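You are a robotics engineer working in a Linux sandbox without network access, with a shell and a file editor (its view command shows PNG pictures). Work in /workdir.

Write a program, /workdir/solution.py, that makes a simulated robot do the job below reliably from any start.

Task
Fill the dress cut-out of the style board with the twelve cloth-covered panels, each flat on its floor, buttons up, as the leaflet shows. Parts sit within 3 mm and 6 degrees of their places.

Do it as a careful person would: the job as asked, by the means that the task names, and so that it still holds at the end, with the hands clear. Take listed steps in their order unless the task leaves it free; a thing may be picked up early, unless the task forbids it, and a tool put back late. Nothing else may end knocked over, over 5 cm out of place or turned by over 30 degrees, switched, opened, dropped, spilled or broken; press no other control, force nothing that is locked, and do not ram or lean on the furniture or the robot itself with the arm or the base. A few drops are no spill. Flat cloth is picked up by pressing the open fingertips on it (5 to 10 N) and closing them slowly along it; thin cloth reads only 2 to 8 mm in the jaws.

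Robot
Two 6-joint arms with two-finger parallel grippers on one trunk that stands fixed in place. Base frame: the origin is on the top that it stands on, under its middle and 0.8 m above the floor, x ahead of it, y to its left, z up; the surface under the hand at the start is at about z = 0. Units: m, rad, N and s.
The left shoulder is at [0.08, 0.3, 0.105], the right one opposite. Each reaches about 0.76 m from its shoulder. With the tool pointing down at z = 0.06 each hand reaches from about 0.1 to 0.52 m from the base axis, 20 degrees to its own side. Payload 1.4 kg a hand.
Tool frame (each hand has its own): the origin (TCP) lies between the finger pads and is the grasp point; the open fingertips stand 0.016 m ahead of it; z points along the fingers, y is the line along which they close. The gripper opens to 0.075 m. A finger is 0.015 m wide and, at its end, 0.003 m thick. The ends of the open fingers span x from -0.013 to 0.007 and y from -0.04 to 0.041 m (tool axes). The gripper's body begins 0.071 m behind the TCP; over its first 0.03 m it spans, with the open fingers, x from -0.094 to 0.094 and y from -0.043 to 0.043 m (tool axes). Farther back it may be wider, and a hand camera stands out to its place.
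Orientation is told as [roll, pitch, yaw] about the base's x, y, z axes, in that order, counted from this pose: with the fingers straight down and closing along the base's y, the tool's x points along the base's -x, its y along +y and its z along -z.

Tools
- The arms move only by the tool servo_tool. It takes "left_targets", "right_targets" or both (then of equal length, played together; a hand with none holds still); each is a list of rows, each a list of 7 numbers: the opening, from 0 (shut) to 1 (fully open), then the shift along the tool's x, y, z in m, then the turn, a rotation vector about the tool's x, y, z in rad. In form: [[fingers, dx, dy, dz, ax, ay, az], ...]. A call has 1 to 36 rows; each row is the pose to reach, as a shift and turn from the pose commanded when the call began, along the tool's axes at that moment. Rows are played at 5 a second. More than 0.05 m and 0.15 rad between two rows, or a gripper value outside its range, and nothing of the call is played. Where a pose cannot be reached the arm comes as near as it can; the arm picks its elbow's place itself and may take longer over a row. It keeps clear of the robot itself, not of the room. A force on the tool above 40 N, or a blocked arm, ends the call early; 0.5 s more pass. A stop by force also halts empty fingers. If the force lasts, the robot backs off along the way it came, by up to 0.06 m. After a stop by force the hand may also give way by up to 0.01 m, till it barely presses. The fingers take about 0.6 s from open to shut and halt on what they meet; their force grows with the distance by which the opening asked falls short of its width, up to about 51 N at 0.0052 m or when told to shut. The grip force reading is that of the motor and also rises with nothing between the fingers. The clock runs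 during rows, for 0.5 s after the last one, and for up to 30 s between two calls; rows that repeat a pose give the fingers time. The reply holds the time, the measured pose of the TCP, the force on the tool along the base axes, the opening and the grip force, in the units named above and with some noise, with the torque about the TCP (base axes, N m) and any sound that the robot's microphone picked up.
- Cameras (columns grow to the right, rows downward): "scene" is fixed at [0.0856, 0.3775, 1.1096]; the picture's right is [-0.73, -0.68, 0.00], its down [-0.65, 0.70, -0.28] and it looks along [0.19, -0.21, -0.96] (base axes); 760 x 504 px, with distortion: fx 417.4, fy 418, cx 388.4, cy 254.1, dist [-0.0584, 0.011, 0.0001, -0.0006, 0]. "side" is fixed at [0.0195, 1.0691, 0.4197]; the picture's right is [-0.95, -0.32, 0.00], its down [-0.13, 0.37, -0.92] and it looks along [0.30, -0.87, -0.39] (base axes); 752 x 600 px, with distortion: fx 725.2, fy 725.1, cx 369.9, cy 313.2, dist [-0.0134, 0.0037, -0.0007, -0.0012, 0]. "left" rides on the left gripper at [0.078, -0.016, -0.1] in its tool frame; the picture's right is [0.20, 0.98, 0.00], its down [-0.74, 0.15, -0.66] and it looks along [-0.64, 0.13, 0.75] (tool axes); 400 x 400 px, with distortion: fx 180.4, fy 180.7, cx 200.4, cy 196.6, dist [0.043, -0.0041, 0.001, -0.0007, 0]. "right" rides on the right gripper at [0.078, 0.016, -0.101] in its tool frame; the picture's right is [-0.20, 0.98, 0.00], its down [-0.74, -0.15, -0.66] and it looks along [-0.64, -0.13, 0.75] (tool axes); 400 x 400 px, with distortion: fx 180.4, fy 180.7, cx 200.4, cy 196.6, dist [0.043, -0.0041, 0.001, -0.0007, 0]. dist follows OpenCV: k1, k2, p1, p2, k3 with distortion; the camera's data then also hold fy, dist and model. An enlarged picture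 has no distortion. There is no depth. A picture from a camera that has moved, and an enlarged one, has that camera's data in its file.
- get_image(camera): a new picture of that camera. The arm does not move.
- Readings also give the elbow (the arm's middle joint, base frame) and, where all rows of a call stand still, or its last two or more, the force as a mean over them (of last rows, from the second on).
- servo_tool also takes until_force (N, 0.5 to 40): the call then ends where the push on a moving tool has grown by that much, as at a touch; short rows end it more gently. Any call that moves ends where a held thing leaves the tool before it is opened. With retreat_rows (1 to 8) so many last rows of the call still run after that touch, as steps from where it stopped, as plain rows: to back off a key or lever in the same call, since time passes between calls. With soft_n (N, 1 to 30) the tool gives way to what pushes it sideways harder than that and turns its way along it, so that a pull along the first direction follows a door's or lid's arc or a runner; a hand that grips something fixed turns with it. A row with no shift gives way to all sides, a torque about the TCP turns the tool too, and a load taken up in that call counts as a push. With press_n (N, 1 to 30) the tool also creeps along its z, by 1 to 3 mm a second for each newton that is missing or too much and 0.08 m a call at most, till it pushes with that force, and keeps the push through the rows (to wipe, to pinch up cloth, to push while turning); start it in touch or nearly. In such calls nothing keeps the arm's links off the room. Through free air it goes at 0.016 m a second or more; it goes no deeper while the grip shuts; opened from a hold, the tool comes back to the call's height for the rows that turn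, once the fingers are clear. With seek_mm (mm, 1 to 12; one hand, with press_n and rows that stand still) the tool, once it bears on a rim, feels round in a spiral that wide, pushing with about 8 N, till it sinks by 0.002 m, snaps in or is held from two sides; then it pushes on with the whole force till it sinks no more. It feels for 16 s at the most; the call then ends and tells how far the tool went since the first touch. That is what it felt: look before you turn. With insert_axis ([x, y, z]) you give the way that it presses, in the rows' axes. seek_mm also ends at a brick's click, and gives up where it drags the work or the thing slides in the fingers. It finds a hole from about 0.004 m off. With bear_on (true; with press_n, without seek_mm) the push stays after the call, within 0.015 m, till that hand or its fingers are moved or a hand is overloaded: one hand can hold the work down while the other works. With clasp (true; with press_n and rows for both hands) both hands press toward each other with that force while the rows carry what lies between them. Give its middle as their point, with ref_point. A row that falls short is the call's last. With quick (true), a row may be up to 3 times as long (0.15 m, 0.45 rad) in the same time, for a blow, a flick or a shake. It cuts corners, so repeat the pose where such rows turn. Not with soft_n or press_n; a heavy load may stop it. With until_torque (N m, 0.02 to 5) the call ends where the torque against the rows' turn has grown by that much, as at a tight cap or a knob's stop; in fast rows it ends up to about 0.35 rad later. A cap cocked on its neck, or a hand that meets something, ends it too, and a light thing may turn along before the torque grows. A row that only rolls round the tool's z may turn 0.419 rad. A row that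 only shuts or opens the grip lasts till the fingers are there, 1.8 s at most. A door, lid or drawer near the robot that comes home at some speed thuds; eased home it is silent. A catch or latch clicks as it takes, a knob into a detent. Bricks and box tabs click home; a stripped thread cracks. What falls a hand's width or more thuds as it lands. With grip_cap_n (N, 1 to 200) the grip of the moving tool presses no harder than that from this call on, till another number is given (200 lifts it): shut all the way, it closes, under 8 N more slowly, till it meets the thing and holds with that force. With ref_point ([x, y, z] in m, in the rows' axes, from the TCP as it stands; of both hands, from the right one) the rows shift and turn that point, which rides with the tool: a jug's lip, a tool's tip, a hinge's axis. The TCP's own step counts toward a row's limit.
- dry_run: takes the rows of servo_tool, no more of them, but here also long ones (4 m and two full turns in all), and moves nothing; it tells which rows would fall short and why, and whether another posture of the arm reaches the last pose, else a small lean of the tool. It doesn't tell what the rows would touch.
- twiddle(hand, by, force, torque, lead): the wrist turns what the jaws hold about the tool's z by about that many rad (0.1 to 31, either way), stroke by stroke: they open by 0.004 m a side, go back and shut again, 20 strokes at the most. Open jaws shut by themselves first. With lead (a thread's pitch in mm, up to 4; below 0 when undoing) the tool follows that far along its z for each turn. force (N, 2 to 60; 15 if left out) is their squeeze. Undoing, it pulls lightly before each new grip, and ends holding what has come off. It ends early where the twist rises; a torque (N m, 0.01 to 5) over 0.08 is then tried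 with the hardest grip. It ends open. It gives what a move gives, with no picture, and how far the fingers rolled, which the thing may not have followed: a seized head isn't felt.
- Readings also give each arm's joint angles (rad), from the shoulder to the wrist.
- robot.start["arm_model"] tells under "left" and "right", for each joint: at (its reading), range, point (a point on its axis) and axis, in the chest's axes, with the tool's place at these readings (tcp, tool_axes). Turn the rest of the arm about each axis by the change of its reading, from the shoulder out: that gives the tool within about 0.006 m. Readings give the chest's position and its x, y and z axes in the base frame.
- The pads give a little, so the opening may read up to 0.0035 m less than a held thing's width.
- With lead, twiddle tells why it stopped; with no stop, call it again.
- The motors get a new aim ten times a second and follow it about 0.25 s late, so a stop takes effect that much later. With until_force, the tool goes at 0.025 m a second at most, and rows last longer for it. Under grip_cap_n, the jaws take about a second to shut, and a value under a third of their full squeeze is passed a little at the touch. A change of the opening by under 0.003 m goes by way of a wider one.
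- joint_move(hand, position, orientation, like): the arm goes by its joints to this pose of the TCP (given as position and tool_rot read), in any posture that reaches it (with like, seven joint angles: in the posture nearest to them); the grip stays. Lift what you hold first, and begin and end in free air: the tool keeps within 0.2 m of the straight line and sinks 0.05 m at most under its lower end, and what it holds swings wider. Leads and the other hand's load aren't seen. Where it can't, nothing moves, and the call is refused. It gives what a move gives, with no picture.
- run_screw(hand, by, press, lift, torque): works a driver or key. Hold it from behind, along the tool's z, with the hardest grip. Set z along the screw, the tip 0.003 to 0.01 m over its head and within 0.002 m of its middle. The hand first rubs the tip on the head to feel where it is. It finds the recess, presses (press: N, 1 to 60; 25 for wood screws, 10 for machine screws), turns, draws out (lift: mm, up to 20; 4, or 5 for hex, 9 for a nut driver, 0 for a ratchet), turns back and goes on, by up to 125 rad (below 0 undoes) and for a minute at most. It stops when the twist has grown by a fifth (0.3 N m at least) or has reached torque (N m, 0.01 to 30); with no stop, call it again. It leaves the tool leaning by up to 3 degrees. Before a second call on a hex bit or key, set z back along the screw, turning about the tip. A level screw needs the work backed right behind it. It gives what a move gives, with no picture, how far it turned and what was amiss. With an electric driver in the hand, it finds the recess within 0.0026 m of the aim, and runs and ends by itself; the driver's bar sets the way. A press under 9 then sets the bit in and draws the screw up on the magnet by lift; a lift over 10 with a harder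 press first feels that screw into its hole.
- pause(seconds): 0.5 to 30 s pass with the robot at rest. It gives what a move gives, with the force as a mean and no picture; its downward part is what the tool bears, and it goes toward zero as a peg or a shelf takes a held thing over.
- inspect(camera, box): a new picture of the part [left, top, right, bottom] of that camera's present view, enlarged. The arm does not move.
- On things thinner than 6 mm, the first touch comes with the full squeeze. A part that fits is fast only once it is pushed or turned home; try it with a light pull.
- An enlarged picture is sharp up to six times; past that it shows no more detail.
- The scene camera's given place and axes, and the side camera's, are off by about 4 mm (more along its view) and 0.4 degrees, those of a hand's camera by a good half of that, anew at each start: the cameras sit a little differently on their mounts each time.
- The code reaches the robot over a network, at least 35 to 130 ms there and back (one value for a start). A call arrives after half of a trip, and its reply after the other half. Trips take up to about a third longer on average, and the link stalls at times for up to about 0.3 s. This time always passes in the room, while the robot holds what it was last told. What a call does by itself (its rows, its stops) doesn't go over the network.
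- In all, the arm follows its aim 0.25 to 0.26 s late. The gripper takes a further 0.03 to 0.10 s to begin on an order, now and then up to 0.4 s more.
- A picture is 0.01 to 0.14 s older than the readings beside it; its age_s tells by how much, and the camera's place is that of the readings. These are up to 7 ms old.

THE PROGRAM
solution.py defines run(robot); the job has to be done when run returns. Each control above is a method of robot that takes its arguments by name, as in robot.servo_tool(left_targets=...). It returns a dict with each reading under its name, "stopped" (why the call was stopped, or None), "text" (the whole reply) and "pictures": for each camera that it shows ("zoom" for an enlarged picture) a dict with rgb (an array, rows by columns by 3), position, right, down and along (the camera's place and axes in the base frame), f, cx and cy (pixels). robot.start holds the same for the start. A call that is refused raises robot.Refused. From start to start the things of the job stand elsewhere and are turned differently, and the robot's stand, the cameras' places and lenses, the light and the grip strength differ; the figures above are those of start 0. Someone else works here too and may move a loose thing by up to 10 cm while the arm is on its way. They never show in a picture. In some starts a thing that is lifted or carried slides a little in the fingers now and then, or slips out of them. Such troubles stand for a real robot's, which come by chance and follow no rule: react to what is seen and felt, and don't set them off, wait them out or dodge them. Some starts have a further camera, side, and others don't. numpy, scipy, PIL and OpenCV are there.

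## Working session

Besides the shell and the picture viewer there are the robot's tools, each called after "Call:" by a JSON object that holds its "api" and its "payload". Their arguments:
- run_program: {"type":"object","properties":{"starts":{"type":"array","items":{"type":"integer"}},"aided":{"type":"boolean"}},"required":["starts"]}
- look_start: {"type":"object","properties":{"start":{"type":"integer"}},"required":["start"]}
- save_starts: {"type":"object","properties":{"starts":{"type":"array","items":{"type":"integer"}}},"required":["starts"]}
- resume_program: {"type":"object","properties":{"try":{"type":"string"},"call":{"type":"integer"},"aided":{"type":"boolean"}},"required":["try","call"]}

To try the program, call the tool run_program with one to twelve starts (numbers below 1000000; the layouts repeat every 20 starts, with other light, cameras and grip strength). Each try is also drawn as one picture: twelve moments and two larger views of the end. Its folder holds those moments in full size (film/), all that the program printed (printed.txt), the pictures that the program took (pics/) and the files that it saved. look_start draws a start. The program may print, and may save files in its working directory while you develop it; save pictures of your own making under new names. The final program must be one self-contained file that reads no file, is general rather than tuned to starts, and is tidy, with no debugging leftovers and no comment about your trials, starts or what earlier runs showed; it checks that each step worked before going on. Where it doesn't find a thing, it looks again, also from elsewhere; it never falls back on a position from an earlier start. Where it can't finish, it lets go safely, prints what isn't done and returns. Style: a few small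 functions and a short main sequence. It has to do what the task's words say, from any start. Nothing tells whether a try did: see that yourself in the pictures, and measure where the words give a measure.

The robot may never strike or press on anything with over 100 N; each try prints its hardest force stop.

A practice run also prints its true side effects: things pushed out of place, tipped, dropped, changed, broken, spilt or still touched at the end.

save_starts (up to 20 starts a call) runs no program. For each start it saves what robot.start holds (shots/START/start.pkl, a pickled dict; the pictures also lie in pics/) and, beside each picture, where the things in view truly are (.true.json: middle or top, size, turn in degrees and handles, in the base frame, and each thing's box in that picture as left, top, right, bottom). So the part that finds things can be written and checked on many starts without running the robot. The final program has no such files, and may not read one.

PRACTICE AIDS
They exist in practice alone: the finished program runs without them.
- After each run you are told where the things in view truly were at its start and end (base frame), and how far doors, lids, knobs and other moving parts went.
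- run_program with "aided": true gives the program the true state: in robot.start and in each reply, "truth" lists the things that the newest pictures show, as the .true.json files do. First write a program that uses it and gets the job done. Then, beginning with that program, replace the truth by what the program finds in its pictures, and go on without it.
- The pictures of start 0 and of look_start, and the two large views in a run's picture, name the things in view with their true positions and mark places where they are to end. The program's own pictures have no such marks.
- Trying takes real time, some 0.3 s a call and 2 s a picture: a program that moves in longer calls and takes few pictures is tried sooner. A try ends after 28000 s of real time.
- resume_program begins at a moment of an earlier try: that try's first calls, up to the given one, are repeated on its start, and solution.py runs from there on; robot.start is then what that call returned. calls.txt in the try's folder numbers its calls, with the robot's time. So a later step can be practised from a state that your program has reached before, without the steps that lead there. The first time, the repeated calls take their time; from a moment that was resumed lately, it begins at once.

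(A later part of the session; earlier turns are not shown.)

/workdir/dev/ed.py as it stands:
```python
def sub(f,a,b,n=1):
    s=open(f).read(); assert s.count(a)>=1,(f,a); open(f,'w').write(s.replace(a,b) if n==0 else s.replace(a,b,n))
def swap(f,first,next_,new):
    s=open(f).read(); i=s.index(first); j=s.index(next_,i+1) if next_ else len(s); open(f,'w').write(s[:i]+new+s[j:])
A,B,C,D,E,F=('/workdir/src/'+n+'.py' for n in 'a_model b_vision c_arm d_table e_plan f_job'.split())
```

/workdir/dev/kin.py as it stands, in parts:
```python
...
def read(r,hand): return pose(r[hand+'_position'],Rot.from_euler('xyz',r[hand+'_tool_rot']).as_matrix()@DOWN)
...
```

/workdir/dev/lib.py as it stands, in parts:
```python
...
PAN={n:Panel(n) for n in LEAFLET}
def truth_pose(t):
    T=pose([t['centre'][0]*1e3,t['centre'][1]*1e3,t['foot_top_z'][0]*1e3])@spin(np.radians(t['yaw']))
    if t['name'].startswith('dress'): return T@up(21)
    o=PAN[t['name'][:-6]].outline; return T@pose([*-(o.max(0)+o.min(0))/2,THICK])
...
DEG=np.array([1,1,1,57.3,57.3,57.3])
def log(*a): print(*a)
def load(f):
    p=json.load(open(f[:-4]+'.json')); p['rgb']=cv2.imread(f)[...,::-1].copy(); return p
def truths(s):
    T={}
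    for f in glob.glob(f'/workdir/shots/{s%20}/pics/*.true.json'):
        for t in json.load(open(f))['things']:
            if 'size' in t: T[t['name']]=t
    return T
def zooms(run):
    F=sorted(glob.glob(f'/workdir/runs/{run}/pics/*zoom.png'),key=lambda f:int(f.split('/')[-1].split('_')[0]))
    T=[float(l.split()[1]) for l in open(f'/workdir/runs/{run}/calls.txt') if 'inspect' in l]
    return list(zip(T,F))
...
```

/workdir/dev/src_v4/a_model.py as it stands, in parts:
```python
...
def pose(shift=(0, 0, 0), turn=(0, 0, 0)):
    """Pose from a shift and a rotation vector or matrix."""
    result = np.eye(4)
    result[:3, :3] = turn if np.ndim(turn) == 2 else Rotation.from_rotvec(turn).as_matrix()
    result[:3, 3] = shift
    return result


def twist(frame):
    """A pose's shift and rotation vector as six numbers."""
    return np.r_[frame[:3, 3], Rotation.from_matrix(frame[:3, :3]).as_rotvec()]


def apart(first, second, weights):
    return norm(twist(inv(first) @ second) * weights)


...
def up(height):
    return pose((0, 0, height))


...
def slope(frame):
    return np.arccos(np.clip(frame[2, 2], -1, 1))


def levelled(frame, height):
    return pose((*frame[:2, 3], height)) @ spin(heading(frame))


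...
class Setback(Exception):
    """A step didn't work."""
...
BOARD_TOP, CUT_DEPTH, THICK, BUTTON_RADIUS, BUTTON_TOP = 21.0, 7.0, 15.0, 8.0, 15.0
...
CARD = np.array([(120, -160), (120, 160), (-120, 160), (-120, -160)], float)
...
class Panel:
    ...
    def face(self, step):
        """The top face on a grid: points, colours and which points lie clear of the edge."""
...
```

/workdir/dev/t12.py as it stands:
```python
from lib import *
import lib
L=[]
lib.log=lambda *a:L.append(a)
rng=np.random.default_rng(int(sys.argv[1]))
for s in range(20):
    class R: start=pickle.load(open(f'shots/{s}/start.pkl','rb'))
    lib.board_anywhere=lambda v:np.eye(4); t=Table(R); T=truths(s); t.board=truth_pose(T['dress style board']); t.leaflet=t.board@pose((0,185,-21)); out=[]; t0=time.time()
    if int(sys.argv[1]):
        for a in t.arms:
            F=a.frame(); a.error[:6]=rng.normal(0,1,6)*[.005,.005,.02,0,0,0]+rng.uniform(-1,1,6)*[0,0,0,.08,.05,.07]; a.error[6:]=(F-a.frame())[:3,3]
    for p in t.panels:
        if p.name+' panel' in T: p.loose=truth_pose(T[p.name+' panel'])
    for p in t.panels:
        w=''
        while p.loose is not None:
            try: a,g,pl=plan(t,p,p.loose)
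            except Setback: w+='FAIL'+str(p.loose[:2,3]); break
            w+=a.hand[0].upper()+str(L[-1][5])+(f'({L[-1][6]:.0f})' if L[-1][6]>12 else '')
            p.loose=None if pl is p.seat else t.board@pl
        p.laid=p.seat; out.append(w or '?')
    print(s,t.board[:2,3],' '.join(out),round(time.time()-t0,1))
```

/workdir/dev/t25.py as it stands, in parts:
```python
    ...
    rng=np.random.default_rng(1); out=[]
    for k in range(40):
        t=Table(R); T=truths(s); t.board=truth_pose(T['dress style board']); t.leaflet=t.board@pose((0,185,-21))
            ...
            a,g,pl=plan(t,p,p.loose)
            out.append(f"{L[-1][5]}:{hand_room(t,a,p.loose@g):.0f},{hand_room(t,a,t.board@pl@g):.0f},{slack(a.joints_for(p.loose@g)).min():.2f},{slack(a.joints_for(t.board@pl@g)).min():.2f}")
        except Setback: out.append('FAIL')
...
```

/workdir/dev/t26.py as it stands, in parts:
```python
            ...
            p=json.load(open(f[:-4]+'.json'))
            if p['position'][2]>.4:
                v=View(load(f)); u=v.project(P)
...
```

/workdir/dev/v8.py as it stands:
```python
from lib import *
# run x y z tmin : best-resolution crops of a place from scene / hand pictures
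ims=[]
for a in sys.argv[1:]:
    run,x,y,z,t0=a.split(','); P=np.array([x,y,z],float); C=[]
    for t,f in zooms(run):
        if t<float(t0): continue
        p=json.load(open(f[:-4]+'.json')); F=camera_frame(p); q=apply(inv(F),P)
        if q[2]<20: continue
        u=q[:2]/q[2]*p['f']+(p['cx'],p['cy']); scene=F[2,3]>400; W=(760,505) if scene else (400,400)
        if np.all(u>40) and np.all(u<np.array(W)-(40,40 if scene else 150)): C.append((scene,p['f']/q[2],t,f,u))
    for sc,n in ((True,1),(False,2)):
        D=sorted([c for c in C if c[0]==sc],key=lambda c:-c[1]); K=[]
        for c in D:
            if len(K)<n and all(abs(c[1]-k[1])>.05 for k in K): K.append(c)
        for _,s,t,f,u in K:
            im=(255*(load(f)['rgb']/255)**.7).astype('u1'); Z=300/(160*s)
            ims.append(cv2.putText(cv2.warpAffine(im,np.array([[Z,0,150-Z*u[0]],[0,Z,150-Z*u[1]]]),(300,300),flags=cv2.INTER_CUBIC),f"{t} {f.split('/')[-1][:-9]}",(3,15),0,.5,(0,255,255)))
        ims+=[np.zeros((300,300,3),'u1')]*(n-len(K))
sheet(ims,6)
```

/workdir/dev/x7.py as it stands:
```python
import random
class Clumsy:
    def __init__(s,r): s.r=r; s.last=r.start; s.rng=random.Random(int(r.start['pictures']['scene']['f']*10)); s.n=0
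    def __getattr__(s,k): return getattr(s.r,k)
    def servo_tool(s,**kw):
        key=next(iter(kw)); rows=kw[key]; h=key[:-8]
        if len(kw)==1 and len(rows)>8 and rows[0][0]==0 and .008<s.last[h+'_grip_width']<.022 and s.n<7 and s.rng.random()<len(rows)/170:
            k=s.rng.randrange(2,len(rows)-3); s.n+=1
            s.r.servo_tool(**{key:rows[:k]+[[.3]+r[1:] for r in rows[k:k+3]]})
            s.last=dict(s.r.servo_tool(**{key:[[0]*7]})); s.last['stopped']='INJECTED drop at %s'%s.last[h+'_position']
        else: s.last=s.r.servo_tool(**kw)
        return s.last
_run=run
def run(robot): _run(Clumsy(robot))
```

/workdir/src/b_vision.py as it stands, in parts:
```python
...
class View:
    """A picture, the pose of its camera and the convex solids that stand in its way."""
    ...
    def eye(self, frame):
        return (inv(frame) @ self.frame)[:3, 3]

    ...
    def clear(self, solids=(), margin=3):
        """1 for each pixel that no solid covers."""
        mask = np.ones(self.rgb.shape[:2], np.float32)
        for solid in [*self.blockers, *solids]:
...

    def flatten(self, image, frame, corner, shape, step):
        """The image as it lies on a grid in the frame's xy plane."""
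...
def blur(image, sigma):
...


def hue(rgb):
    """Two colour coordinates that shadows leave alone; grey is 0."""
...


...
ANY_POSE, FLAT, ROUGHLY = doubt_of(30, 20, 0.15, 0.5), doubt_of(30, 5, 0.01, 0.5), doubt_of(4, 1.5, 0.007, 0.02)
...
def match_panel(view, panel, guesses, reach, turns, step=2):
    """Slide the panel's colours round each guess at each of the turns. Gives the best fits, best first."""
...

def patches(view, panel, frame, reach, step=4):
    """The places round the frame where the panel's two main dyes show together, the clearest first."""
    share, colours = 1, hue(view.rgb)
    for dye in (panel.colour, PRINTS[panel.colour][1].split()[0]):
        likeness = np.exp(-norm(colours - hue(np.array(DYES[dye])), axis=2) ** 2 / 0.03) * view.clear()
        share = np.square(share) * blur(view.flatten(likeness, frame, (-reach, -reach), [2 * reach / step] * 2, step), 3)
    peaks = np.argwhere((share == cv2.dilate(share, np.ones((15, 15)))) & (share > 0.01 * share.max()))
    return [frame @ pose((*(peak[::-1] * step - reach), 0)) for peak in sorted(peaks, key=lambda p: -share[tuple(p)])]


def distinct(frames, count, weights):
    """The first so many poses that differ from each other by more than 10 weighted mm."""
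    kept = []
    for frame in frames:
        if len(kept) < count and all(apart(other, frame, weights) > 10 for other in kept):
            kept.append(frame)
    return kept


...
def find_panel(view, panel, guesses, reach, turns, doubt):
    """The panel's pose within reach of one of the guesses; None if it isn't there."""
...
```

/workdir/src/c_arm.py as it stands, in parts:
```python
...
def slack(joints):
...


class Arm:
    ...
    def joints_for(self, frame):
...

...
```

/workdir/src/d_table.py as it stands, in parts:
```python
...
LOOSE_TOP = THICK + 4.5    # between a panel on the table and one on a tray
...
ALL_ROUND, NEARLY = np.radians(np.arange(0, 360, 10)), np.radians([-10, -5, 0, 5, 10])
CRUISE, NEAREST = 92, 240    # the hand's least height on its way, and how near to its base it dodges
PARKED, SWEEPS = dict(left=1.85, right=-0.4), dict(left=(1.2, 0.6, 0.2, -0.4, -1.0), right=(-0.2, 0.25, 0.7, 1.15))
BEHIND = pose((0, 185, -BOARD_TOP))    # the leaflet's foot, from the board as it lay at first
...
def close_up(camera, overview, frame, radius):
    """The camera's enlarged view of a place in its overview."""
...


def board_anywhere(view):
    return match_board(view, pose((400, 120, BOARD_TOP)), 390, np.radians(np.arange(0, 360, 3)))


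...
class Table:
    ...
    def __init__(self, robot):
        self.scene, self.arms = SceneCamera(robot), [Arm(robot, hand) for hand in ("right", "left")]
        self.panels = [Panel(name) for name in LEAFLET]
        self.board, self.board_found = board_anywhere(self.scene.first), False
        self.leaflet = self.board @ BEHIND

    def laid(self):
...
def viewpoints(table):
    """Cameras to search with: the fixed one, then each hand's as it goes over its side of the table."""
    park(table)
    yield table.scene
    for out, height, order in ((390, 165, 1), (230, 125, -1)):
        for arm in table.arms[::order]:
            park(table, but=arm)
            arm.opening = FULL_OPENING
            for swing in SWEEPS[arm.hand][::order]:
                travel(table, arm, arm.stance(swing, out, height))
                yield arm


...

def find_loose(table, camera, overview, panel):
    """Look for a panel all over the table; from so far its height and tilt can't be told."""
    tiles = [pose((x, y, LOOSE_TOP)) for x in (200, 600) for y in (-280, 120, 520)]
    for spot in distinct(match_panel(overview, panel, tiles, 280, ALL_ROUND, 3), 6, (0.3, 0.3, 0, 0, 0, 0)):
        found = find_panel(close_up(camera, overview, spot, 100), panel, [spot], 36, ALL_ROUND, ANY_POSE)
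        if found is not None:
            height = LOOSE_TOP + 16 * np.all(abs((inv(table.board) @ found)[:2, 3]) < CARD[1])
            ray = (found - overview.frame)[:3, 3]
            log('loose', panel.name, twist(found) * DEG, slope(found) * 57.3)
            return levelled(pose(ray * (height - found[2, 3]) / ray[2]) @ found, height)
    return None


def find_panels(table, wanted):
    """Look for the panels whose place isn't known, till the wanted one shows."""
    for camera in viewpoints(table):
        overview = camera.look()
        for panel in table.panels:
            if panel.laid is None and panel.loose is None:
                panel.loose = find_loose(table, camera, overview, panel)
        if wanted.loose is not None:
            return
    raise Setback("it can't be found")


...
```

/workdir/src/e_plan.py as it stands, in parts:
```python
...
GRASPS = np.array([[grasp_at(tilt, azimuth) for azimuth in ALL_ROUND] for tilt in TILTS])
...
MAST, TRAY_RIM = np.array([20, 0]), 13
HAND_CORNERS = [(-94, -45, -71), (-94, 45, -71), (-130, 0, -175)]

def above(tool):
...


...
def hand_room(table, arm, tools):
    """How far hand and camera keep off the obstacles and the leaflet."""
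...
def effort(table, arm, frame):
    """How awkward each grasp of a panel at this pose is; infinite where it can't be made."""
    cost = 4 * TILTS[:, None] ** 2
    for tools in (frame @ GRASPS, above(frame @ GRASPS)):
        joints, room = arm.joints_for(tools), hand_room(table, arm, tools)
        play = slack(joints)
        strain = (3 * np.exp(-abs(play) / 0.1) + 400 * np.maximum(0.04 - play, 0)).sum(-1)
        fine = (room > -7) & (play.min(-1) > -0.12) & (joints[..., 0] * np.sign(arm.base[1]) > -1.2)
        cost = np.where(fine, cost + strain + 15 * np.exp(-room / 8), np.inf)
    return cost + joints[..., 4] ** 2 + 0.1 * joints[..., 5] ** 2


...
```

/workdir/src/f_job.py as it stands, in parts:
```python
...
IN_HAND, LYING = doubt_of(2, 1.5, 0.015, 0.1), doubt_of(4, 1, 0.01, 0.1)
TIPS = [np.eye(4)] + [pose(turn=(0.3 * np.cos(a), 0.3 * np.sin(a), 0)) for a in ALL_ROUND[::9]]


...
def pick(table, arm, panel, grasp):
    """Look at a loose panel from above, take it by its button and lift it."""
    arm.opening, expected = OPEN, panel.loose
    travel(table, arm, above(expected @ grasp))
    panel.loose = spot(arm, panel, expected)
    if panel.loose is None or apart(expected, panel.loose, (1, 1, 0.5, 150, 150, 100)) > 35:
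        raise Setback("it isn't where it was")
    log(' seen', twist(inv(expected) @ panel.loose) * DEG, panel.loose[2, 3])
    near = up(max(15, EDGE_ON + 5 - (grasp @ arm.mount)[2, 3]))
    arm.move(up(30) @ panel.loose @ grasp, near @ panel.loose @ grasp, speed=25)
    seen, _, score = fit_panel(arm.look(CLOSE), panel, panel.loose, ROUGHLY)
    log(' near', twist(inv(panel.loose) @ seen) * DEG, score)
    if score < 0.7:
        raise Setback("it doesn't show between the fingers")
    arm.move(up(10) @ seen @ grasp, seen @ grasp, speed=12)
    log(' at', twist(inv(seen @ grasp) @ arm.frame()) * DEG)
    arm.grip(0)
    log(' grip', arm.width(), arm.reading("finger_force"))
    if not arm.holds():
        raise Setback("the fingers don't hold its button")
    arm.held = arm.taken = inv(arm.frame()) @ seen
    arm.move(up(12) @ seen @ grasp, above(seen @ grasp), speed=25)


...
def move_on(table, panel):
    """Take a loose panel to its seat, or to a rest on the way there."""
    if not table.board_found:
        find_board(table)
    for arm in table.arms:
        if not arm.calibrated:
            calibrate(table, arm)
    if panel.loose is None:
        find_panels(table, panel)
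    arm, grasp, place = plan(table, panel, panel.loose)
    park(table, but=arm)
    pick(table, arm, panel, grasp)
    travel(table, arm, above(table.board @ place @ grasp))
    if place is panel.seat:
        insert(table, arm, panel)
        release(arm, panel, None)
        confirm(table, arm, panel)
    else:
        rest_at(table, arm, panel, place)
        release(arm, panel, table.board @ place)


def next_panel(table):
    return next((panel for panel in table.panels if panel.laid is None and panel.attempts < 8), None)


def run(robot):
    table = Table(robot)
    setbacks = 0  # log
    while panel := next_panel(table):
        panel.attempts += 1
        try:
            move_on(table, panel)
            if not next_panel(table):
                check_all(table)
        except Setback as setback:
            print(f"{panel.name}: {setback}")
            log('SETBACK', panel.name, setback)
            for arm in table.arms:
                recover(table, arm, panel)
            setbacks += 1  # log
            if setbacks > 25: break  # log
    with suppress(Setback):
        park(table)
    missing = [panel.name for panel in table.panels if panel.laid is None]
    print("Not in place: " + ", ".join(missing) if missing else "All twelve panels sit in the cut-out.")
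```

```bash
cd /workdir; grep -h "^loose" runs/01[67]*/log.txt runs/02[0-3]*/log.txt | awk '{print $NF}' | sort -n | awk '{a[NR]=$1} END{print NR,a[int(NR*.5)],a[int(NR*.9)],a[int(NR*.99)],a[NR-1],a[NR]}'; cd dev; python3 - <<'E'
from ed import *
swap(B,"def patches(","def distinct(",'''def patches(view, panel, frame, reach, step=4):
    """The places round the frame that stand out in the panel's mean colour, the clearest first."""
    _, model, inner = panel.face(2)
    likeness = np.exp(-norm(hue(view.rgb) - hue(model[inner].mean(0)), axis=2) ** 2 / 0.015) * view.clear()
    likeness = view.flatten(likeness, frame, (-reach, -reach), [2 * reach / step] * 2, step)
    share = blur(likeness, 3) - blur(likeness, 9)
    peaks = np.argwhere((share == cv2.dilate(share, np.ones((15, 15)))) & (share > 0.01))
    return [frame @ pose((*(peak[::-1] * step - reach), 0)) for peak in sorted(peaks, key=lambda p: -share[tuple(p)])]


''')
sub(F,"TIPS = [np.eye(4)] + [pose(turn=(0.3 * np.cos(a), 0.3 * np.sin(a), 0)) for a in ALL_ROUND[::9]]\n","")
sub(D,"CRUISE, NEAREST =","""TIPS = [pose(turn=(tilt * np.cos(a), tilt * np.sin(a), 0))
        for tilt, every in ((0, 36), (0.27, 9), (0.5, 5)) for a in ALL_ROUND[::every]]
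TILES = [pose((x, y, LOOSE_TOP)) for x in (200, 600) for y in (-280, 120, 520)]
MIDDLE = pose((400, 120, 0))    # of the space that the arms reach
CRUISE, NEAREST =""")
sub(D,"pose((400, 120, BOARD_TOP))","MIDDLE @ up(BOARD_TOP)")
swap(D,"def find_loose","def find_panels",'''def grounded(table, view, frame):
    """A panel's pose, taken along the line of sight to its likely height: from afar that can't be told."""
    tipped = slope(frame) > 0.15
    on_board = np.all(abs((inv(table.board) @ frame)[:2, 3]) < CARD[1])
    height, ray = LOOSE_TOP + 16 * on_board + 8 * tipped, (frame - view.frame)[:3, 3]
    frame = pose(ray * (height - frame[2, 3]) / ray[2]) @ frame
    return frame if tipped else levelled(frame, height)


def find_loose(table, camera, overview, panel):
    """Look for a panel all over the table: level where its print shows, else tipped where its colour does."""
    by_print = distinct(match_panel(overview, panel, TILES, 280, ALL_ROUND, 3), 4, (0.3, 0.3, 0, 0, 0, 0))
    by_colour = patches(overview, panel, MIDDLE @ up(LOOSE_TOP), 680)[:4]
    for guesses in [[place] for place in by_print] + [[place @ tip for tip in TIPS] for place in by_colour]:
        found = find_panel(close_up(camera, overview, guesses[0], 100), panel, guesses, 36, ALL_ROUND, ANY_POSE)
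        if found is not None:
            log('loose', panel.name, len(guesses), twist(found) * DEG, slope(found) * 57.3)
            return grounded(table, overview, found)
    return None


''')
sub(D,"""    yield table.scene
    for out, height, order in ((390, 165, 1), (230, 125, -1)):""","""    yield table.scene
    table.sweeps += 1
    for out, height, order in ((390, 165, 1), (230, 125, -1)) if table.sweeps < 6 else ():""")
sub(D,"        self.leaflet = self.board @ BEHIND\n","        self.leaflet, self.sweeps = self.board @ BEHIND, 0\n")
swap(F,"def next_panel","def run",'''def next_panel(table):
    """The first panel in the leaflet that isn't laid; one that keeps failing gets its last tries at the end."""
    left = [panel for panel in table.panels if panel.laid is None and panel.attempts < 14]
    return min(left, key=lambda panel: panel.attempts > 9, default=None)


''')
E
cd ..; cat > dev/t28.py <<'E'
from lib import *
from collections import Counter
R=[]
for d in sorted(glob.glob('/workdir/runs/01[67]_*')+glob.glob('/workdir/runs/02[03]_*')):
    run=d.split('/')[-1]; s=int(run.split('start')[1]); O=[]
    for t,f in zooms(run):
        if t>130: break
        p=json.load(open(f[:-4]+'.json'))
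        if p['position'][2]>.4 and abs(p['cx']-388)<2 and p['f']<900: O.append(f)
    if not O: continue
    v=View(load(O[min(1,len(O)-1)])); T=truths(s)
    for n,pn in PAN.items():
        if n+' panel' in T:
            P=truth_pose(T[n+' panel'])[:2,3]; r=next((i for i,f in enumerate(patches(v,pn,MIDDLE@up(LOOSE_TOP),680)) if norm(f[:2,3]-P)<36),99); R.append(r)
            if r>2: print(run,n,r)
print(Counter(R))
E
python3 dev/t28.py; python3 dev/t26.py | grep -v "^ "
```

```text
340 0.39 1.49 4.89 6.59 7.54
017_start147 green gore 3
017_start150 red gore 3
017_start155 orange peplum 9
017_start155 green gore 3
017_start157 green gore 5
020_start173 green gore 3
020_start179 blue sleeve 3
020_start179 green gore 3
023_start179 blue sleeve 3
023_start179 green gore 3
023_start301 green gore 4
023_start312 green gore 3
023_start312 red gore 4
Counter({0: 181, 1: 107, 2: 35, 3: 9, 4: 2, 9: 1, 5: 1})
green sleeve [  6. 443. 375. 212. 257. 331.]
purple waistband [  9. 489. 613. 611. 569. 353.]
yellow bodice [839.   7. 102. 468. 730. 172.]
orange peplum [514. 191.  24. 293. 454. 358.]
```

```bash
cd /workdir; sed -i 's/up(LOOSE_TOP), 680)\[:4\]/up(LOOSE_TOP), 680)[:6]/' src/d_table.py; sed -i 's/if setbacks > 25: break/if setbacks > 25 or table.sweeps > 1: break/' src/f_job.py; sed -i "s/'INJECTED drop at %s'%s.last\[h+'_position'\]/'INJECTED %s'%np.int32(np.multiply(1000,s.last[h+'_position']))/" dev/x7.py; dev/mk.sh src/*.py dev/x0.py dev/x7.py
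```

```text
(no output)
```

Call:
{"api": "run_program", "payload": {"starts": [2,9,5,17], "aided": true}}

```text
start 2: the program ran to its end; ended at 1009 s after 418 calls; force stops 0; side effects: none; picture: runs/025_start2/film.png
truly, at the start (base frame, m): dress style board middle [0.382, 0.11, 0.011], turned -90.0 degrees; pink bodice panel middle [0.476, -0.092, 0.024], turned -84.0 degrees; yellow bodice panel middle [0.29, 0.31, 0.024], turned -98.0 degrees; green sleeve panel middle [0.379, -0.175, 0.024], turned -55.0 degrees; blue sleeve panel middle [0.333, 0.484, 0.015], turned -124.0 degrees; purple waistband panel middle [0.674, 0.417, 0.015], turned 37.0 degrees; orange peplum panel middle [0.44, -0.31, 0.015], turned 137.0 degrees; teal peplum panel middle [0.276, 0.396, 0.024], turned -165.0 degrees; blue gore panel middle [0.28, -0.182, 0.024], turned -100.0 degrees; red gore panel middle [0.375, -0.09, 0.024], turned -78.0 degrees; green gore panel middle [0.489, 0.306, 0.024], turned -85.0 degrees; yellow flounce panel middle [0.474, 0.398, 0.024], turned -5.0 degrees; pink flounce panel middle [0.278, -0.094, 0.024], turned 174.0 degrees; first panel board middle [0.382, 0.357, 0.007], turned -90.0 degrees; yellow tailor chalk middle [0.376, -0.412, 0.004], turned -70.0 degrees; second panel board middle [0.382, -0.137, 0.007], turned -90.0 degrees
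truly, at the end (base frame, m): dress style board middle [0.382, 0.11, 0.011], turned -90.0 degrees; pink bodice panel middle [0.474, 0.136, 0.029], turned -90.0 degrees; yellow bodice panel middle [0.474, 0.085, 0.029], turned -90.0 degrees; green sleeve panel middle [0.484, 0.185, 0.029], turned -90.0 degrees; blue sleeve panel middle [0.484, 0.036, 0.029], turned -90.0 degrees; purple waistband panel middle [0.417, 0.109, 0.029], turned -90.0 degrees; orange peplum panel middle [0.383, 0.144, 0.029], turned -90.0 degrees; teal peplum panel middle [0.385, 0.077, 0.029], turned -90.0 degrees; blue gore panel middle [0.327, 0.148, 0.029], turned -90.0 degrees; red gore panel middle [0.328, 0.11, 0.029], turned -90.0 degrees; green gore panel middle [0.328, 0.071, 0.029], turned -90.0 degrees; yellow flounce panel middle [0.268, 0.158, 0.029], turned -90.0 degrees; pink flounce panel middle [0.269, 0.063, 0.029], turned -90.0 degrees; green tape measure middle [0.256, -0.46, 0.002], its own corners [[0.217, -0.397, 0.0], [0.271, -0.368, 0.0], [0.253, -0.373, 0.0], [0.199, -0.403, 0.0]], 97% lying open; yellow tailor chalk middle [0.376, -0.412, 0.004], turned -70.0 degrees; pattern weight middle [0.38, -0.53, 0.02], turned -90.0 degrees
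green sleeve: it isn't where it was
green sleeve: the right arm stopped: INJECTED [326  -2 109]
blue gore: the left arm stopped: INJECTED [ 314 -122  105]
green gore: the left arm stopped: INJECTED [323  67  61]
All twelve panels sit in the cut-out.

start 9: the program ran to its end; ended at 1023 s after 448 calls; force stops 0; side effects: none; picture: runs/025_start9/film.png
truly, at the start (base frame, m): dress style board middle [0.382, 0.21, 0.011], turned -90.0 degrees; pink bodice panel middle [0.558, -0.219, 0.015], turned -61.0 degrees; yellow bodice panel middle [0.333, 0.599, 0.015], turned -57.0 degrees; green sleeve panel middle [0.381, -0.07, 0.024], turned -110.0 degrees; blue sleeve panel middle [0.383, 0.497, 0.024], turned -115.0 degrees; purple waistband panel middle [0.668, 0.553, 0.015], turned -79.0 degrees; orange peplum panel middle [0.424, -0.186, 0.015], turned -82.0 degrees; teal peplum panel middle [0.264, 0.417, 0.024], turned 146.0 degrees; blue gore panel middle [0.27, -0.081, 0.024], turned -100.0 degrees; red gore panel middle [0.474, 0.016, 0.024], turned 136.0 degrees; green gore panel middle [0.489, 0.406, 0.024], turned -85.0 degrees; yellow flounce panel middle [0.474, 0.498, 0.024], turned -5.0 degrees; pink flounce panel middle [0.269, 0.007, 0.024], turned 174.0 degrees; yellow tailor chalk middle [0.376, -0.312, 0.004], turned -70.0 degrees; pattern weight middle [0.38, -0.43, 0.02], turned -90.0 degrees; first panel board middle [0.382, 0.457, 0.007], turned -90.0 degrees
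truly, at the end (base frame, m): dress style board middle [0.382, 0.21, 0.011], turned -90.0 degrees; pink bodice panel middle [0.474, 0.236, 0.029], turned -90.0 degrees; yellow bodice panel middle [0.473, 0.185, 0.029], turned -90.0 degrees; green sleeve panel middle [0.483, 0.286, 0.029], turned -90.0 degrees; blue sleeve panel middle [0.483, 0.136, 0.029], turned -90.0 degrees; purple waistband panel middle [0.417, 0.211, 0.029], turned -90.0 degrees; orange peplum panel middle [0.382, 0.244, 0.029], turned -89.0 degrees; teal peplum panel middle [0.383, 0.176, 0.029], turned -90.0 degrees; blue gore panel middle [0.326, 0.247, 0.029], turned -90.0 degrees; red gore panel middle [0.327, 0.209, 0.029], turned -91.0 degrees; green gore panel middle [0.327, 0.172, 0.029], turned -90.0 degrees; yellow flounce panel middle [0.268, 0.257, 0.029], turned -90.0 degrees; pink flounce panel middle [0.268, 0.162, 0.029], turned -90.0 degrees; green tape measure middle [0.256, -0.36, 0.002], its own corners [[0.217, -0.297, 0.0], [0.271, -0.268, 0.0], [0.253, -0.273, 0.0], [0.199, -0.303, 0.0]], 97% lying open; pattern weight middle [0.38, -0.43, 0.02], turned -90.0 degrees; yellow tailor chalk middle [0.376, -0.312, 0.004], turned -70.0 degrees
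pink bodice: the right arm stopped: INJECTED [ 549 -225   89]
pink bodice: the right arm stopped: INJECTED [420  26 110]
yellow bodice: the left arm stopped: INJECTED [471 354  98]
yellow bodice: the left arm stopped: INJECTED [475 258 108]
yellow bodice: the left arm stopped: INJECTED [472 179  66]
green sleeve: the left arm stopped: INJECTED [481 276 103]
green sleeve: the left arm stopped: INJECTED [486 273 108]
All twelve panels sit in the cut-out.

start 5: the program ran to its end; ended at 1119 s after 474 calls; force stops 0; side effects: none; picture: runs/025_start5/film.png
truly, at the start (base frame, m): dress style board middle [0.332, 0.21, 0.011], turned -90.0 degrees; pink bodice panel middle [0.426, 0.008, 0.024], turned -84.0 degrees; yellow bodice panel middle [0.24, 0.41, 0.024], turned -98.0 degrees; green sleeve panel middle [0.404, -0.075, 0.024], turned 6.0 degrees; blue sleeve panel middle [0.417, 0.591, 0.015], turned -95.0 degrees; purple waistband panel middle [0.327, 0.59, 0.015], turned -60.0 degrees; orange peplum panel middle [0.372, -0.208, 0.015], turned 173.0 degrees; teal peplum panel middle [0.203, 0.59, 0.015], turned 159.0 degrees; blue gore panel middle [0.23, -0.082, 0.024], turned -100.0 degrees; red gore panel middle [0.325, 0.01, 0.024], turned -78.0 degrees; green gore panel middle [0.439, 0.406, 0.024], turned -85.0 degrees; yellow flounce panel middle [0.424, 0.498, 0.024], turned -5.0 degrees; pink flounce panel middle [0.228, 0.006, 0.024], turned 174.0 degrees; yellow tailor chalk middle [0.326, -0.312, 0.004], turned -70.0 degrees; first panel board middle [0.332, 0.457, 0.007], turned -90.0 degrees; pattern weight middle [0.33, -0.43, 0.02], turned -90.0 degrees
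truly, at the end (base frame, m): dress style board middle [0.332, 0.21, 0.011], turned -90.0 degrees; pink bodice panel middle [0.424, 0.236, 0.029], turned -89.0 degrees; yellow bodice panel middle [0.423, 0.184, 0.029], turned -90.0 degrees; green sleeve panel middle [0.433, 0.286, 0.029], turned -90.0 degrees; blue sleeve panel middle [0.434, 0.134, 0.029], turned -90.0 degrees; purple waistband panel middle [0.366, 0.21, 0.029], turned -91.0 degrees; orange peplum panel middle [0.332, 0.245, 0.029], turned -90.0 degrees; teal peplum panel middle [0.333, 0.177, 0.029], turned -90.0 degrees; blue gore panel middle [0.277, 0.249, 0.029], turned -90.0 degrees; red gore panel middle [0.277, 0.21, 0.029], turned -90.0 degrees; green gore panel middle [0.278, 0.172, 0.029], turned -90.0 degrees; yellow flounce panel middle [0.218, 0.257, 0.029], turned -89.0 degrees; pink flounce panel middle [0.219, 0.163, 0.029], turned -89.0 degrees; pattern weight middle [0.33, -0.43, 0.02], turned -90.0 degrees; yellow tailor chalk middle [0.326, -0.312, 0.004], turned -70.0 degrees; green tape measure middle [0.206, -0.36, 0.002], its own corners [[0.167, -0.297, 0.0], [0.221, -0.268, 0.0], [0.203, -0.273, 0.0], [0.149, -0.303, 0.0]], 97% lying open
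pink bodice: the left arm stopped: INJECTED [415   7 100]
yellow bodice: the left arm stopped: INJECTED [422 185  56]
yellow bodice: the left arm stopped: INJECTED [423 179  64]
green sleeve: the left arm stopped: INJECTED [403 256 105]
blue sleeve: the left arm stopped: INJECTED [440 294 101]
blue sleeve: the left arm stopped: INJECTED [443 214 104]
purple waistband: the left arm stopped: INJECTED [365 207 104]
pink flounce: it isn't where it was
All twelve panels sit in the cut-out.

start 17: the program ran to its end; ended at 1060 s after 515 calls; force stops 1, the hardest at 40 N; side effects: none; picture: runs/025_start17/film.png
truly, at the start (base frame, m): dress style board middle [0.382, 0.16, 0.011], turned -90.0 degrees; pink bodice panel middle [0.496, -0.241, 0.015], turned -100.0 degrees; yellow bodice panel middle [0.281, 0.409, 0.024], turned 48.0 degrees; green sleeve panel middle [0.379, -0.125, 0.024], turned -55.0 degrees; blue sleeve panel middle [0.684, 0.463, 0.015], turned 48.0 degrees; purple waistband panel middle [0.39, 0.357, 0.024], turned -10.0 degrees; orange peplum panel middle [0.501, -0.1, 0.024], turned -76.0 degrees; teal peplum panel middle [0.291, 0.561, 0.015], turned -8.0 degrees; blue gore panel middle [0.28, -0.132, 0.024], turned -100.0 degrees; red gore panel middle [0.389, -0.026, 0.024], turned -106.0 degrees; green gore panel middle [0.489, 0.356, 0.024], turned -85.0 degrees; yellow flounce panel middle [0.474, 0.448, 0.024], turned -5.0 degrees; pink flounce panel middle [0.278, -0.044, 0.024], turned 174.0 degrees; yellow tailor chalk middle [0.376, -0.362, 0.004], turned -70.0 degrees; first panel board middle [0.382, 0.407, 0.007], turned -90.0 degrees; pattern weight middle [0.38, -0.48, 0.02], turned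 -90.0 degrees
truly, at the end (base frame, m): dress style board middle [0.382, 0.16, 0.011], turned -90.0 degrees; pink bodice panel middle [0.474, 0.186, 0.029], turned -90.0 degrees; yellow bodice panel middle [0.474, 0.135, 0.029], turned -90.0 degrees; green sleeve panel middle [0.482, 0.235, 0.029], turned -90.0 degrees; blue sleeve panel middle [0.483, 0.085, 0.029], turned -90.0 degrees; purple waistband panel middle [0.417, 0.159, 0.029], turned -90.0 degrees; orange peplum panel middle [0.382, 0.193, 0.029], turned -90.0 degrees; teal peplum panel middle [0.382, 0.125, 0.029], turned -90.0 degrees; blue gore panel middle [0.327, 0.198, 0.029], turned -90.0 degrees; red gore panel middle [0.389, -0.026, 0.024], turned -106.0 degrees; green gore panel middle [0.364, 0.161, 0.044], turned -104.0 degrees; yellow flounce panel middle [0.474, 0.448, 0.024], turned -5.0 degrees; pink flounce panel middle [0.283, -0.075, 0.024], turned 176.0 degrees; green tape measure middle [0.256, -0.41, 0.002], its own corners [[0.217, -0.347, 0.0], [0.271, -0.318, 0.0], [0.253, -0.323, 0.0], [0.199, -0.353, 0.0]], 97% lying open; yellow tailor chalk middle [0.376, -0.362, 0.004], turned -70.0 degrees; pattern weight middle [0.38, -0.48, 0.02], turned -90.0 degrees
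blue sleeve: the left arm stopped: stopped in row 10 (left hand): the force on the tool passed its limit at 40 N (the readings are from after the stop); the commanded pose is now the measured one
blue sleeve: the left arm stopped: INJECTED [483 388 108]
blue gore: the left arm stopped: INJECTED [351  68 109]
green gore: the left arm stopped: INJECTED [457 262 103]
green gore: it isn't where it was
green gore: the left arm stopped: INJECTED [356 148  97]
Not in place: green gore, red gore, yellow flounce, pink flounce
```

```bash
cd /workdir; n=$(grep -n "plan blue sleeve" runs/025_start17/log.txt | head -1 | cut -d: -f1); sed -n "$n,+40p" runs/025_start17/log.txt | cut -c1-200; tail -130 runs/025_start17/log.txt | grep -v call | grep "find\|SETB" | awk '{printf "%s ", $NF}'; grep -n "SETBACK green gore" -B1 runs/025_start17/log.txt | tail -2 | cut -c1-80; python3 dev/v8.py 025_start17,364,161,44,870
```

```text
plan blue sleeve left [-95. -55.] tilt 39 10.79 [ 0.25  1.01  0.75  0.62 -0.06 -0.07] [ 0.06 -0.38  2.45  0.54  0.51  0.78]
      call 36 [] ['t: 303.3'] [-8.6 -2.4 -2.6] dq [ 0.02 -2.97  2.37 -6.33  2.79  2.44] q [ 0.22  0.41  1.47  0.54 -0.03  0.02]
      call 20 [] ['t: 307.8'] [-13.7  -2.8  -3.5] dq [  0.65   5.86 -13.26  10.68  -1.14   1.91] q [ 0.25  0.96  0.65  0.78 -0.06 -0.07]
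   find blue sleeve 0.92
 spot 0.53 0.94 0.22 0.94
 seen [11.08 -6.88 -0.34 -0.01 -0.22  0.53] 19.16
      call 24 [] ['t: 310.8', 'stops so far: 1, the hardest at 40 N', 'stopped in row 10 (left hand): the force on the tool passed its limit at 40 N (the readings are from after the stop); the command
SETBACK blue sleeve the left arm stopped: stopped in row 10 (left hand): the force on the tool passed its limit at 40 N (the readings are from after the stop); the commanded pose is now the measured o
      call 2 [] ['t: 311.7', 'stops so far: 1, the hardest at 40 N'] [-0.1  0.7  0.2] dq [-1.15  5.7  -0.98 -5.7  -4.23 -2.13] q [-0.4   0.06  1.77  1.21 -0.   -0.  ]
      call 5 [] ['t: 313.2', 'stops so far: 1, the hardest at 40 N'] [-0.2  0.  -0.1] dq [ 0.  0.  0. -0.  0.  0.] q [-0.4   0.07  1.77  1.2  -0.01 -0.  ]
      call 2 [] ['t: 314.4', 'stops so far: 1, the hardest at 40 N'] [-1.7 -0.5 -2.6] dq [0.03 4.42 1.64 8.98 0.35 0.7 ] q [ 0.25  1.1   0.49  0.86 -0.06 -0.07]
plan blue sleeve left [-95. -55.] tilt 44 11.37 [0.28 0.97 0.88 0.45 0.07 0.08] [ 0.12 -0.42  2.51  0.48  0.6   0.8 ]
      call 14 [] ['t: 318.0', 'stops so far: 1, the hardest at 40 N'] [13.4  3.7  2.2] dq [ -0.43   7.54 -19.01  19.03 -11.67   6.14] q [0.28 0.89 0.83 0.58 0.07 0.08]
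   find blue sleeve 0.94
 spot 0.19 0.96 0.09 0.96
 seen [-5.13  2.12 -5.48  0.05  0.3  -0.32] 13.66
      call 9 [] ['t: 320.5', 'stops so far: 1, the hardest at 40 N'] [2.2 1.6 2.6] dq [-4.55 -8.85  7.58 -0.64  0.67  1.93] q [0.28 0.94 0.89 0.47 0.08 0.08]
 near [-0.8  -3.82  3.3  -0.07 -0.31 -0.12] 0.95
      call 9 [] ['t: 323.0', 'stops so far: 1, the hardest at 40 N'] [5.2 1.8 3.6] dq [ 1.06  3.6   3.95 -6.17  4.47  3.08] q [0.27 0.95 0.93 0.42 0.07 0.08]
 at [1.87 0.06 2.11 0.22 0.05 0.13]
      call 2 [] ['t: 324.1', 'stops so far: 1, the hardest at 40 N'] [10.8  3.8  3.2] dq [ -0.89  -0.45   5.16 -15.9   -1.79  -1.6 ] q [0.27 0.95 0.93 0.41 0.07 0.08]
 grip 13.6 51.2
      call 9 [] ['t: 326.5', 'stops so far: 1, the hardest at 40 N'] [ 1.4 -0.2 -4.3] dq [  4.8    7.88 -11.95  12.38   2.91  -1.98] q [0.27 0.86 0.89 0.55 0.07 0.08]
      call 36 [] ['t: 333.4', 'stops so far: 1, the hardest at 40 N'] [-4.7 -1.2 -1.7] dq [  45.95   41.51  -12.15 -125.24 -163.56 -231.37] q [0.22 0.09 1.92 0.48 0.4  0.55]
SETBACK blue sleeve the left arm stopped: INJECTED [483 388 108]
      call 2 [] ['t: 334.3', 'stops so far: 1, the hardest at 40 N'] [0.  0.  0.3] dq [ 0.17  0.01 -0.01  0.01 -0.2  -1.82] q [-0.4   0.07  1.77  1.2  -0.01 -0.  ]
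      call 5 [] ['t: 335.9', 'stops so far: 1, the hardest at 40 N'] [0.  1.2 0.3] dq [-0. -0.  0. -0. -0.  0.] q [-0.4   0.07  1.77  1.2  -0.01 -0.  ]
      call 2 [] ['t: 337.0', 'stops so far: 1, the hardest at 40 N'] [-6.7 -1.3 -2.2] dq [-0.3   1.14 -2.26  2.59  7.85  2.21] q [0.27 0.13 1.91 0.36 0.24 0.32]
      call 5 [] ['t: 338.6', 'stops so far: 1, the hardest at 40 N'] [-6.  -1.4 -1.8] dq [-0.42  0.44 -1.3   0.78 -0.29 -0.32] q [0.26 0.13 1.9  0.36 0.25 0.32]
      call 36 [] ['t: 346.4', 'stops so far: 1, the hardest at 40 N'] [-1.2  5.3  2.5] dq [-0.32  0.07  6.55 -1.86  4.37 -3.11] q [1.85 0.06 1.77 1.2  0.   0.  ]
      call 2 [] ['t: 347.3', 'stops so far: 1, the hardest at 40 N'] [ 2.8 -2.4 -2.6] dq [ 4.04  3.24 -4.89  3.46  4.69 -2.95] q [1.85 0.06 1.77 1.21 0.   0.  ]
   find blue sleeve 0.99
loose blue sleeve 1 [479.41 397.83  28.5  -24.22   4.18  29.93] 24.3
plan blue sleeve left seat tilt 16 1.69 [ 0.4   0.63  1.32  1.02  0.21 -0.71] [-0.48  0.67  1.2   0.96  0.13  0.52]
      call 36 [] ['t: 358.1', 'stops so far: 1, the hardest at 40 N'] [-8.3 -5.1 -2.2] dq [ -6.48   1.42  18.34  -7.73 -14.57   1.92] q [ 0.5   0.58  1.18  1.22  0.2  -0.66]
      call 7 [] ['t: 360.0', 'stops so far: 1, the hardest at 40 N'] [-8.8 -4.4 -3.1] dq [-0.24 -5.89  6.06 -3.62 -0.15 -4.44] q [ 0.41  0.61  1.13  1.22  0.21 -0.7 ]
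   find blue sleeve 0.95
 spot 24.05 0.96 0.12 0.55
 seen [ 3.47 -4.72  0.82 -0.06 -0.75 -0.49] 29.41
      call 10 [] ['t: 362.7', 'stops so far: 1, the hardest at 40 N'] [1.5 0.7 3.1] dq [-0.48  1.6  -2.    3.99  1.57  0.38] q [ 0.4   0.63  1.26  1.06  0.21 -0.71]
 near [-0.54  0.15  0.15 -0.05  0.11  0.13] 0.99
0.66 0.66 0.66 0.66 0.66 0.66 0.66 0.66 0.66 0.66 0.66 0.66 0.66 0.66 0.66 0.66 0.66 0.66 0.66 0.66 0.66 0.66 0.66 0.66 0.66 0.66 0.76 0.66 0.66 was 0.66 0.66 0.66 0.66 0.66 0.66 0.66 0.66 0.66 0.66 0.66 0.66 0.66 0.66 0.66 0.66 0.66 0.66 0.66 0.66 0.66 0.66 0.66 0.66 0.66 0.66 0.66 0.66 0.66 0.66 0.66 0.66 0.66 0.66 0.66 0.66 0.66 0.66 0.66 0.66 0.66 0.66 0.66 0.66 0.66 0.66 0.66 0.66 0.66 0.66 0.66 0.66 0.66 0.66 0.66 0.66 0.93 0.78 97] 775-      call 36 [] ['t: 1045.4', 'stops so far: 1, the hardest at 40 N'] [ 2.9
776:SETBACK green gore the left arm stopped: INJECTED [356 148  97]
```

View /workdir/pics/a.png

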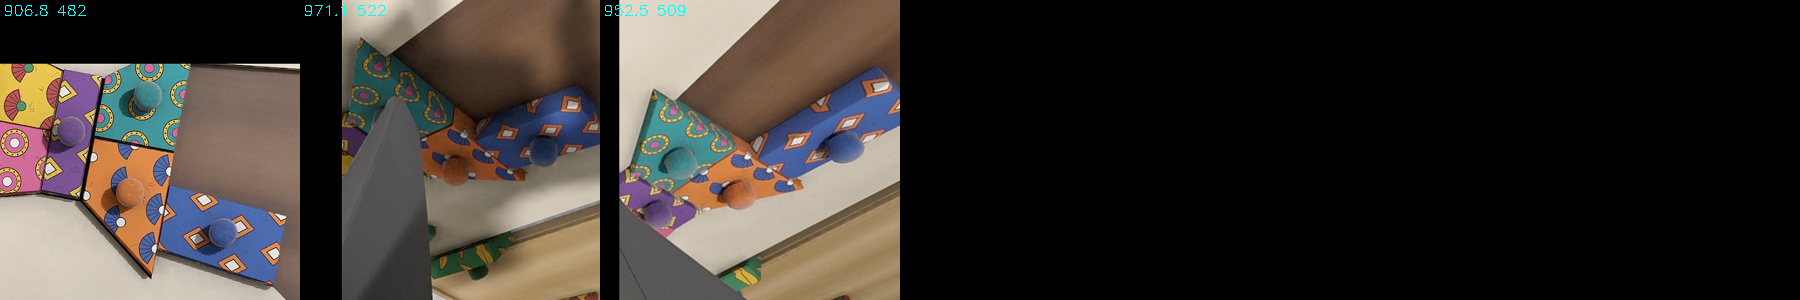

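```bash
cd /workdir/dev; python3 - <<'E'
from ed import *
sub(F,'''    if panel.loose is None or apart(expected, panel.loose, (1, 1, 0.5, 150, 150, 100)) > 35:
        raise Setback("it isn't where it was")
''','''    if panel.loose is None:
        raise Setback("it isn't where it was")
    in_reach = slack(arm.joints_for(up(30) @ panel.loose @ grasp)).min() > 0
    if apart(expected, panel.loose, (1, 1, 0.5, 150, 150, 100)) > (35 if in_reach else 6):
        raise Setback("it needs another grasp where it lies now")
''')
sub(E,"for tools in (frame @ GRASPS, above(frame @ GRASPS)):","for tools in (frame @ GRASPS, up(30) @ frame @ GRASPS, above(frame @ GRASPS)):")
sub(E,"(3 * np.exp(-abs(play) / 0.1) + 400 * np.maximum(0.04 - play, 0))","(STRAINS * np.exp(-abs(play) / 0.1) + 300 * np.maximum(0.04 - play, 0))")
sub(E,"15 * np.exp(-room / 8)","12 * np.exp(-room / 7)")
sub(E,"HAND_CORNERS =","STRAINS = np.array([2, 2, 4, 2, 2, 2])    # of each joint at its limit; a straight elbow misreads forces\nHAND_CORNERS =")
s=open('t25.py').read()
s=s.replace("{slack(a.joints_for(p.loose@g)).min():.2f},{slack(a.joints_for(t.board@pl@g)).min():.2f}","{slack(a.joints_for(up(30)@p.loose@g)).min():.2f}").replace("{hand_room(t,a,t.board@pl@g):.0f},","").replace("range(40)","range(24)")
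open('t25.py','w').write(s)
E
cd ..; python3 dev/t25.py 0 & python3 dev/t25.py 1; wait; for i in 0 3; do python3 dev/t12.py $i > /tmp/p$i & done; wait; cat /tmp/p0; grep "FAIL\|(" /tmp/p3; grep -h "call" runs/01[67]*/log.txt runs/02*/log.txt | python3 -c "
import sys,re,numpy as np
D=[]
for l in sys.stdin:
    m=re.search(r'\[([^\[\]]*)\] dq \[.*q \[(.*)\]',l)
    if m and 'press' not in l: D.append((float(m[2].split()[2]),np.linalg.norm(np.array(m[1].split(),float))))
D=np.array(D)
for a,b in ((0,.55),(.55,.65),(.65,.75),(.75,.9),(.9,1.1),(1.1,2),(2,4)):
    f=D[(D[:,0]>a)&(D[:,0]<=b),1]; print(a,b,len(f),f.mean().round(1) if len(f) else '',f.max().round(1) if len(f) else '')
"
```

```text
2 purple waistband 44:22,0.23 44:22,0.23 44:23,0.39 44:20,0.13 39:36,0.27 39:36,0.23 44:25,0.35 44:22,0.41 44:24,0.13 44:20,0.06 44:22,0.26 48:10,0.27 44:19,0.32 44:19,0.33 44:16,0.19 44:25,0.12 44:20,0.21 39:35,0.26 44:20,0.27 44:23,0.40 44:20,0.25 44:18,0.34 44:19,0.38 44:21,0.31
11 blue sleeve 44:21,0.17 44:22,0.16 39:35,0.18 48:10,0.27 39:36,0.15 39:36,0.24 44:25,0.31 39:28,0.19 48:14,0.29 48:10,0.25 44:22,0.20 44:20,0.09 44:18,0.34 44:19,0.21 44:16,0.18 44:18,0.29 44:20,0.21 39:30,0.23 44:20,0.37 39:33,0.25 44:19,0.31 44:18,0.35 44:19,0.37 44:21,0.31
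9 purple waistband 52:4,0.08 56:-3,0.23 44:21,0.09 52:1,0.04 48:14,0.25 48:13,0.26 48:15,0.25 48:13,0.25 56:-0,0.24 52:6,0.04 48:12,0.28 52:4,0.09 48:9,0.15 48:9,0.15 52:-0,0.11 52:3,0.26 48:11,0.18 44:24,0.24 48:10,0.14 48:14,0.28 48:10,0.10 48:8,0.19 48:9,0.26 52:2,0.26
17 blue sleeve 48:12,0.16 48:13,0.04 44:24,0.27 48:11,0.14 44:25,0.28 44:24,0.28 48:16,0.34 44:23,0.35 52:4,0.29 48:11,0.15 44:23,0.10 48:11,0.18 44:20,0.09 48:10,0.23 48:7,0.13 48:15,0.28 48:11,0.24 44:25,0.42 48:11,0.31 44:24,0.25 48:11,0.25 44:19,0.08 44:20,0.15 44:22,0.08
0 [332. 210.] L16 L8 R16L8 L0 L8 R16L0 L8 L8 L8 L8 L8 L0 3.9
1 [332. 160.] L22 L8 L22 L8 L8 R16L0 L8 L16 L8 R22 L8 L8 3.6
2 [382. 110.] R16L16 L16 R8L16 L22 L44L8 R8L8 L0 R22 L8 R16 L8 R8 4.7
3 [332. 210.] L16 L0 R16L8 L16 L8 R34L8 L8 L8 L0 L16 L8 L0 4.1
4 [332. 110.] L28 L8 R8L8 L16 L8 R8L8 L8 R22 L8 R16 L8 R8 4.1
5 [332. 210.] L16 L8 R16L0 L16 L8 R16L8 L0 L8 L8 L8 L8 L0 4.2
6 [382. 160.] L28 L16 R16L8 L16 L8 R16L8 L8 L16 L8 L16 L8 L8 4.3
7 [382. 210.] L22 L8 L22 L22L16 L0 R28L8 L0 L8 L8 R22L8 L16 L8 4.4
8 [382. 110.] R16L16 L16 R8L16 L22 L39L8 R8L8 L0 R22 L0 R16 L8 R8 4.8
9 [382. 210.] R22L8 L8 L16 L16 L48(21)L8 R22L8 L0 L8 L8 L22 L16 L8 4.4
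10 [382. 260.] L16 L8 R28L8 L16 L8 R44L8 L22 L8 L8 L0 L28L0 L0 4.3
11 [382. 160.] R22L8 L16 L28 L44(13)L16 L8 R16L8 L0 L16 L8 L16 L16 L8 4.5
12 [332. 210.] L16 L8 R39L8 L0 L8 R16L0 L8 L8 L8 L8 L8 L0 4.1
13 [326. 212.] L16 L0 L16 L8 L8 R16L0 L0 L8 L8 L8 L0 L0 3.7
14 [382. 210.] L-8 L-8 L22 L16 L8 R22L0 L8 L8 L8 R22L0 L16 L8 3.9
15 [332. 210.] L16 L16 L16 L8 L8 R16L0 L0 L8 L8 R16L0 L8 L0 4.0
16 [332. 210.] R16L8 L8 L8 L0 L8 R16L0 L0 L-8 L8 L8 L8 L0 4.1
17 [382. 160.] R16L8 L16 L28 L44(15)L16 L8 R16L8 L8 L16 L8 L16 L16 L8 4.6
18 [332.  60.] R28 L16 R8L8 L16 L0 R16 L0 R16 L8 R8 L8 R8 3.9
19 [382. 110.] R16L16 L16 R16L16 L22 L8 R28 L0 R16L8 L8 R16 L8 R8 4.4
9 [382. 210.] R28L16 L16 L22 L16 L56(38)L8 R28L8 L0 L8 L16 L22 L16 L8 4.3
0 0.55 22 5.6 15.2
0.55 0.65 24 10.4 16.5
0.65 0.75 124 9.7 17.1
0.75 0.9 236 8.7 15.7
0.9 1.1 1019 7.1 14.4
1.1 2 5320 4.5 12.7
2 4 937 3.4 12.6
```

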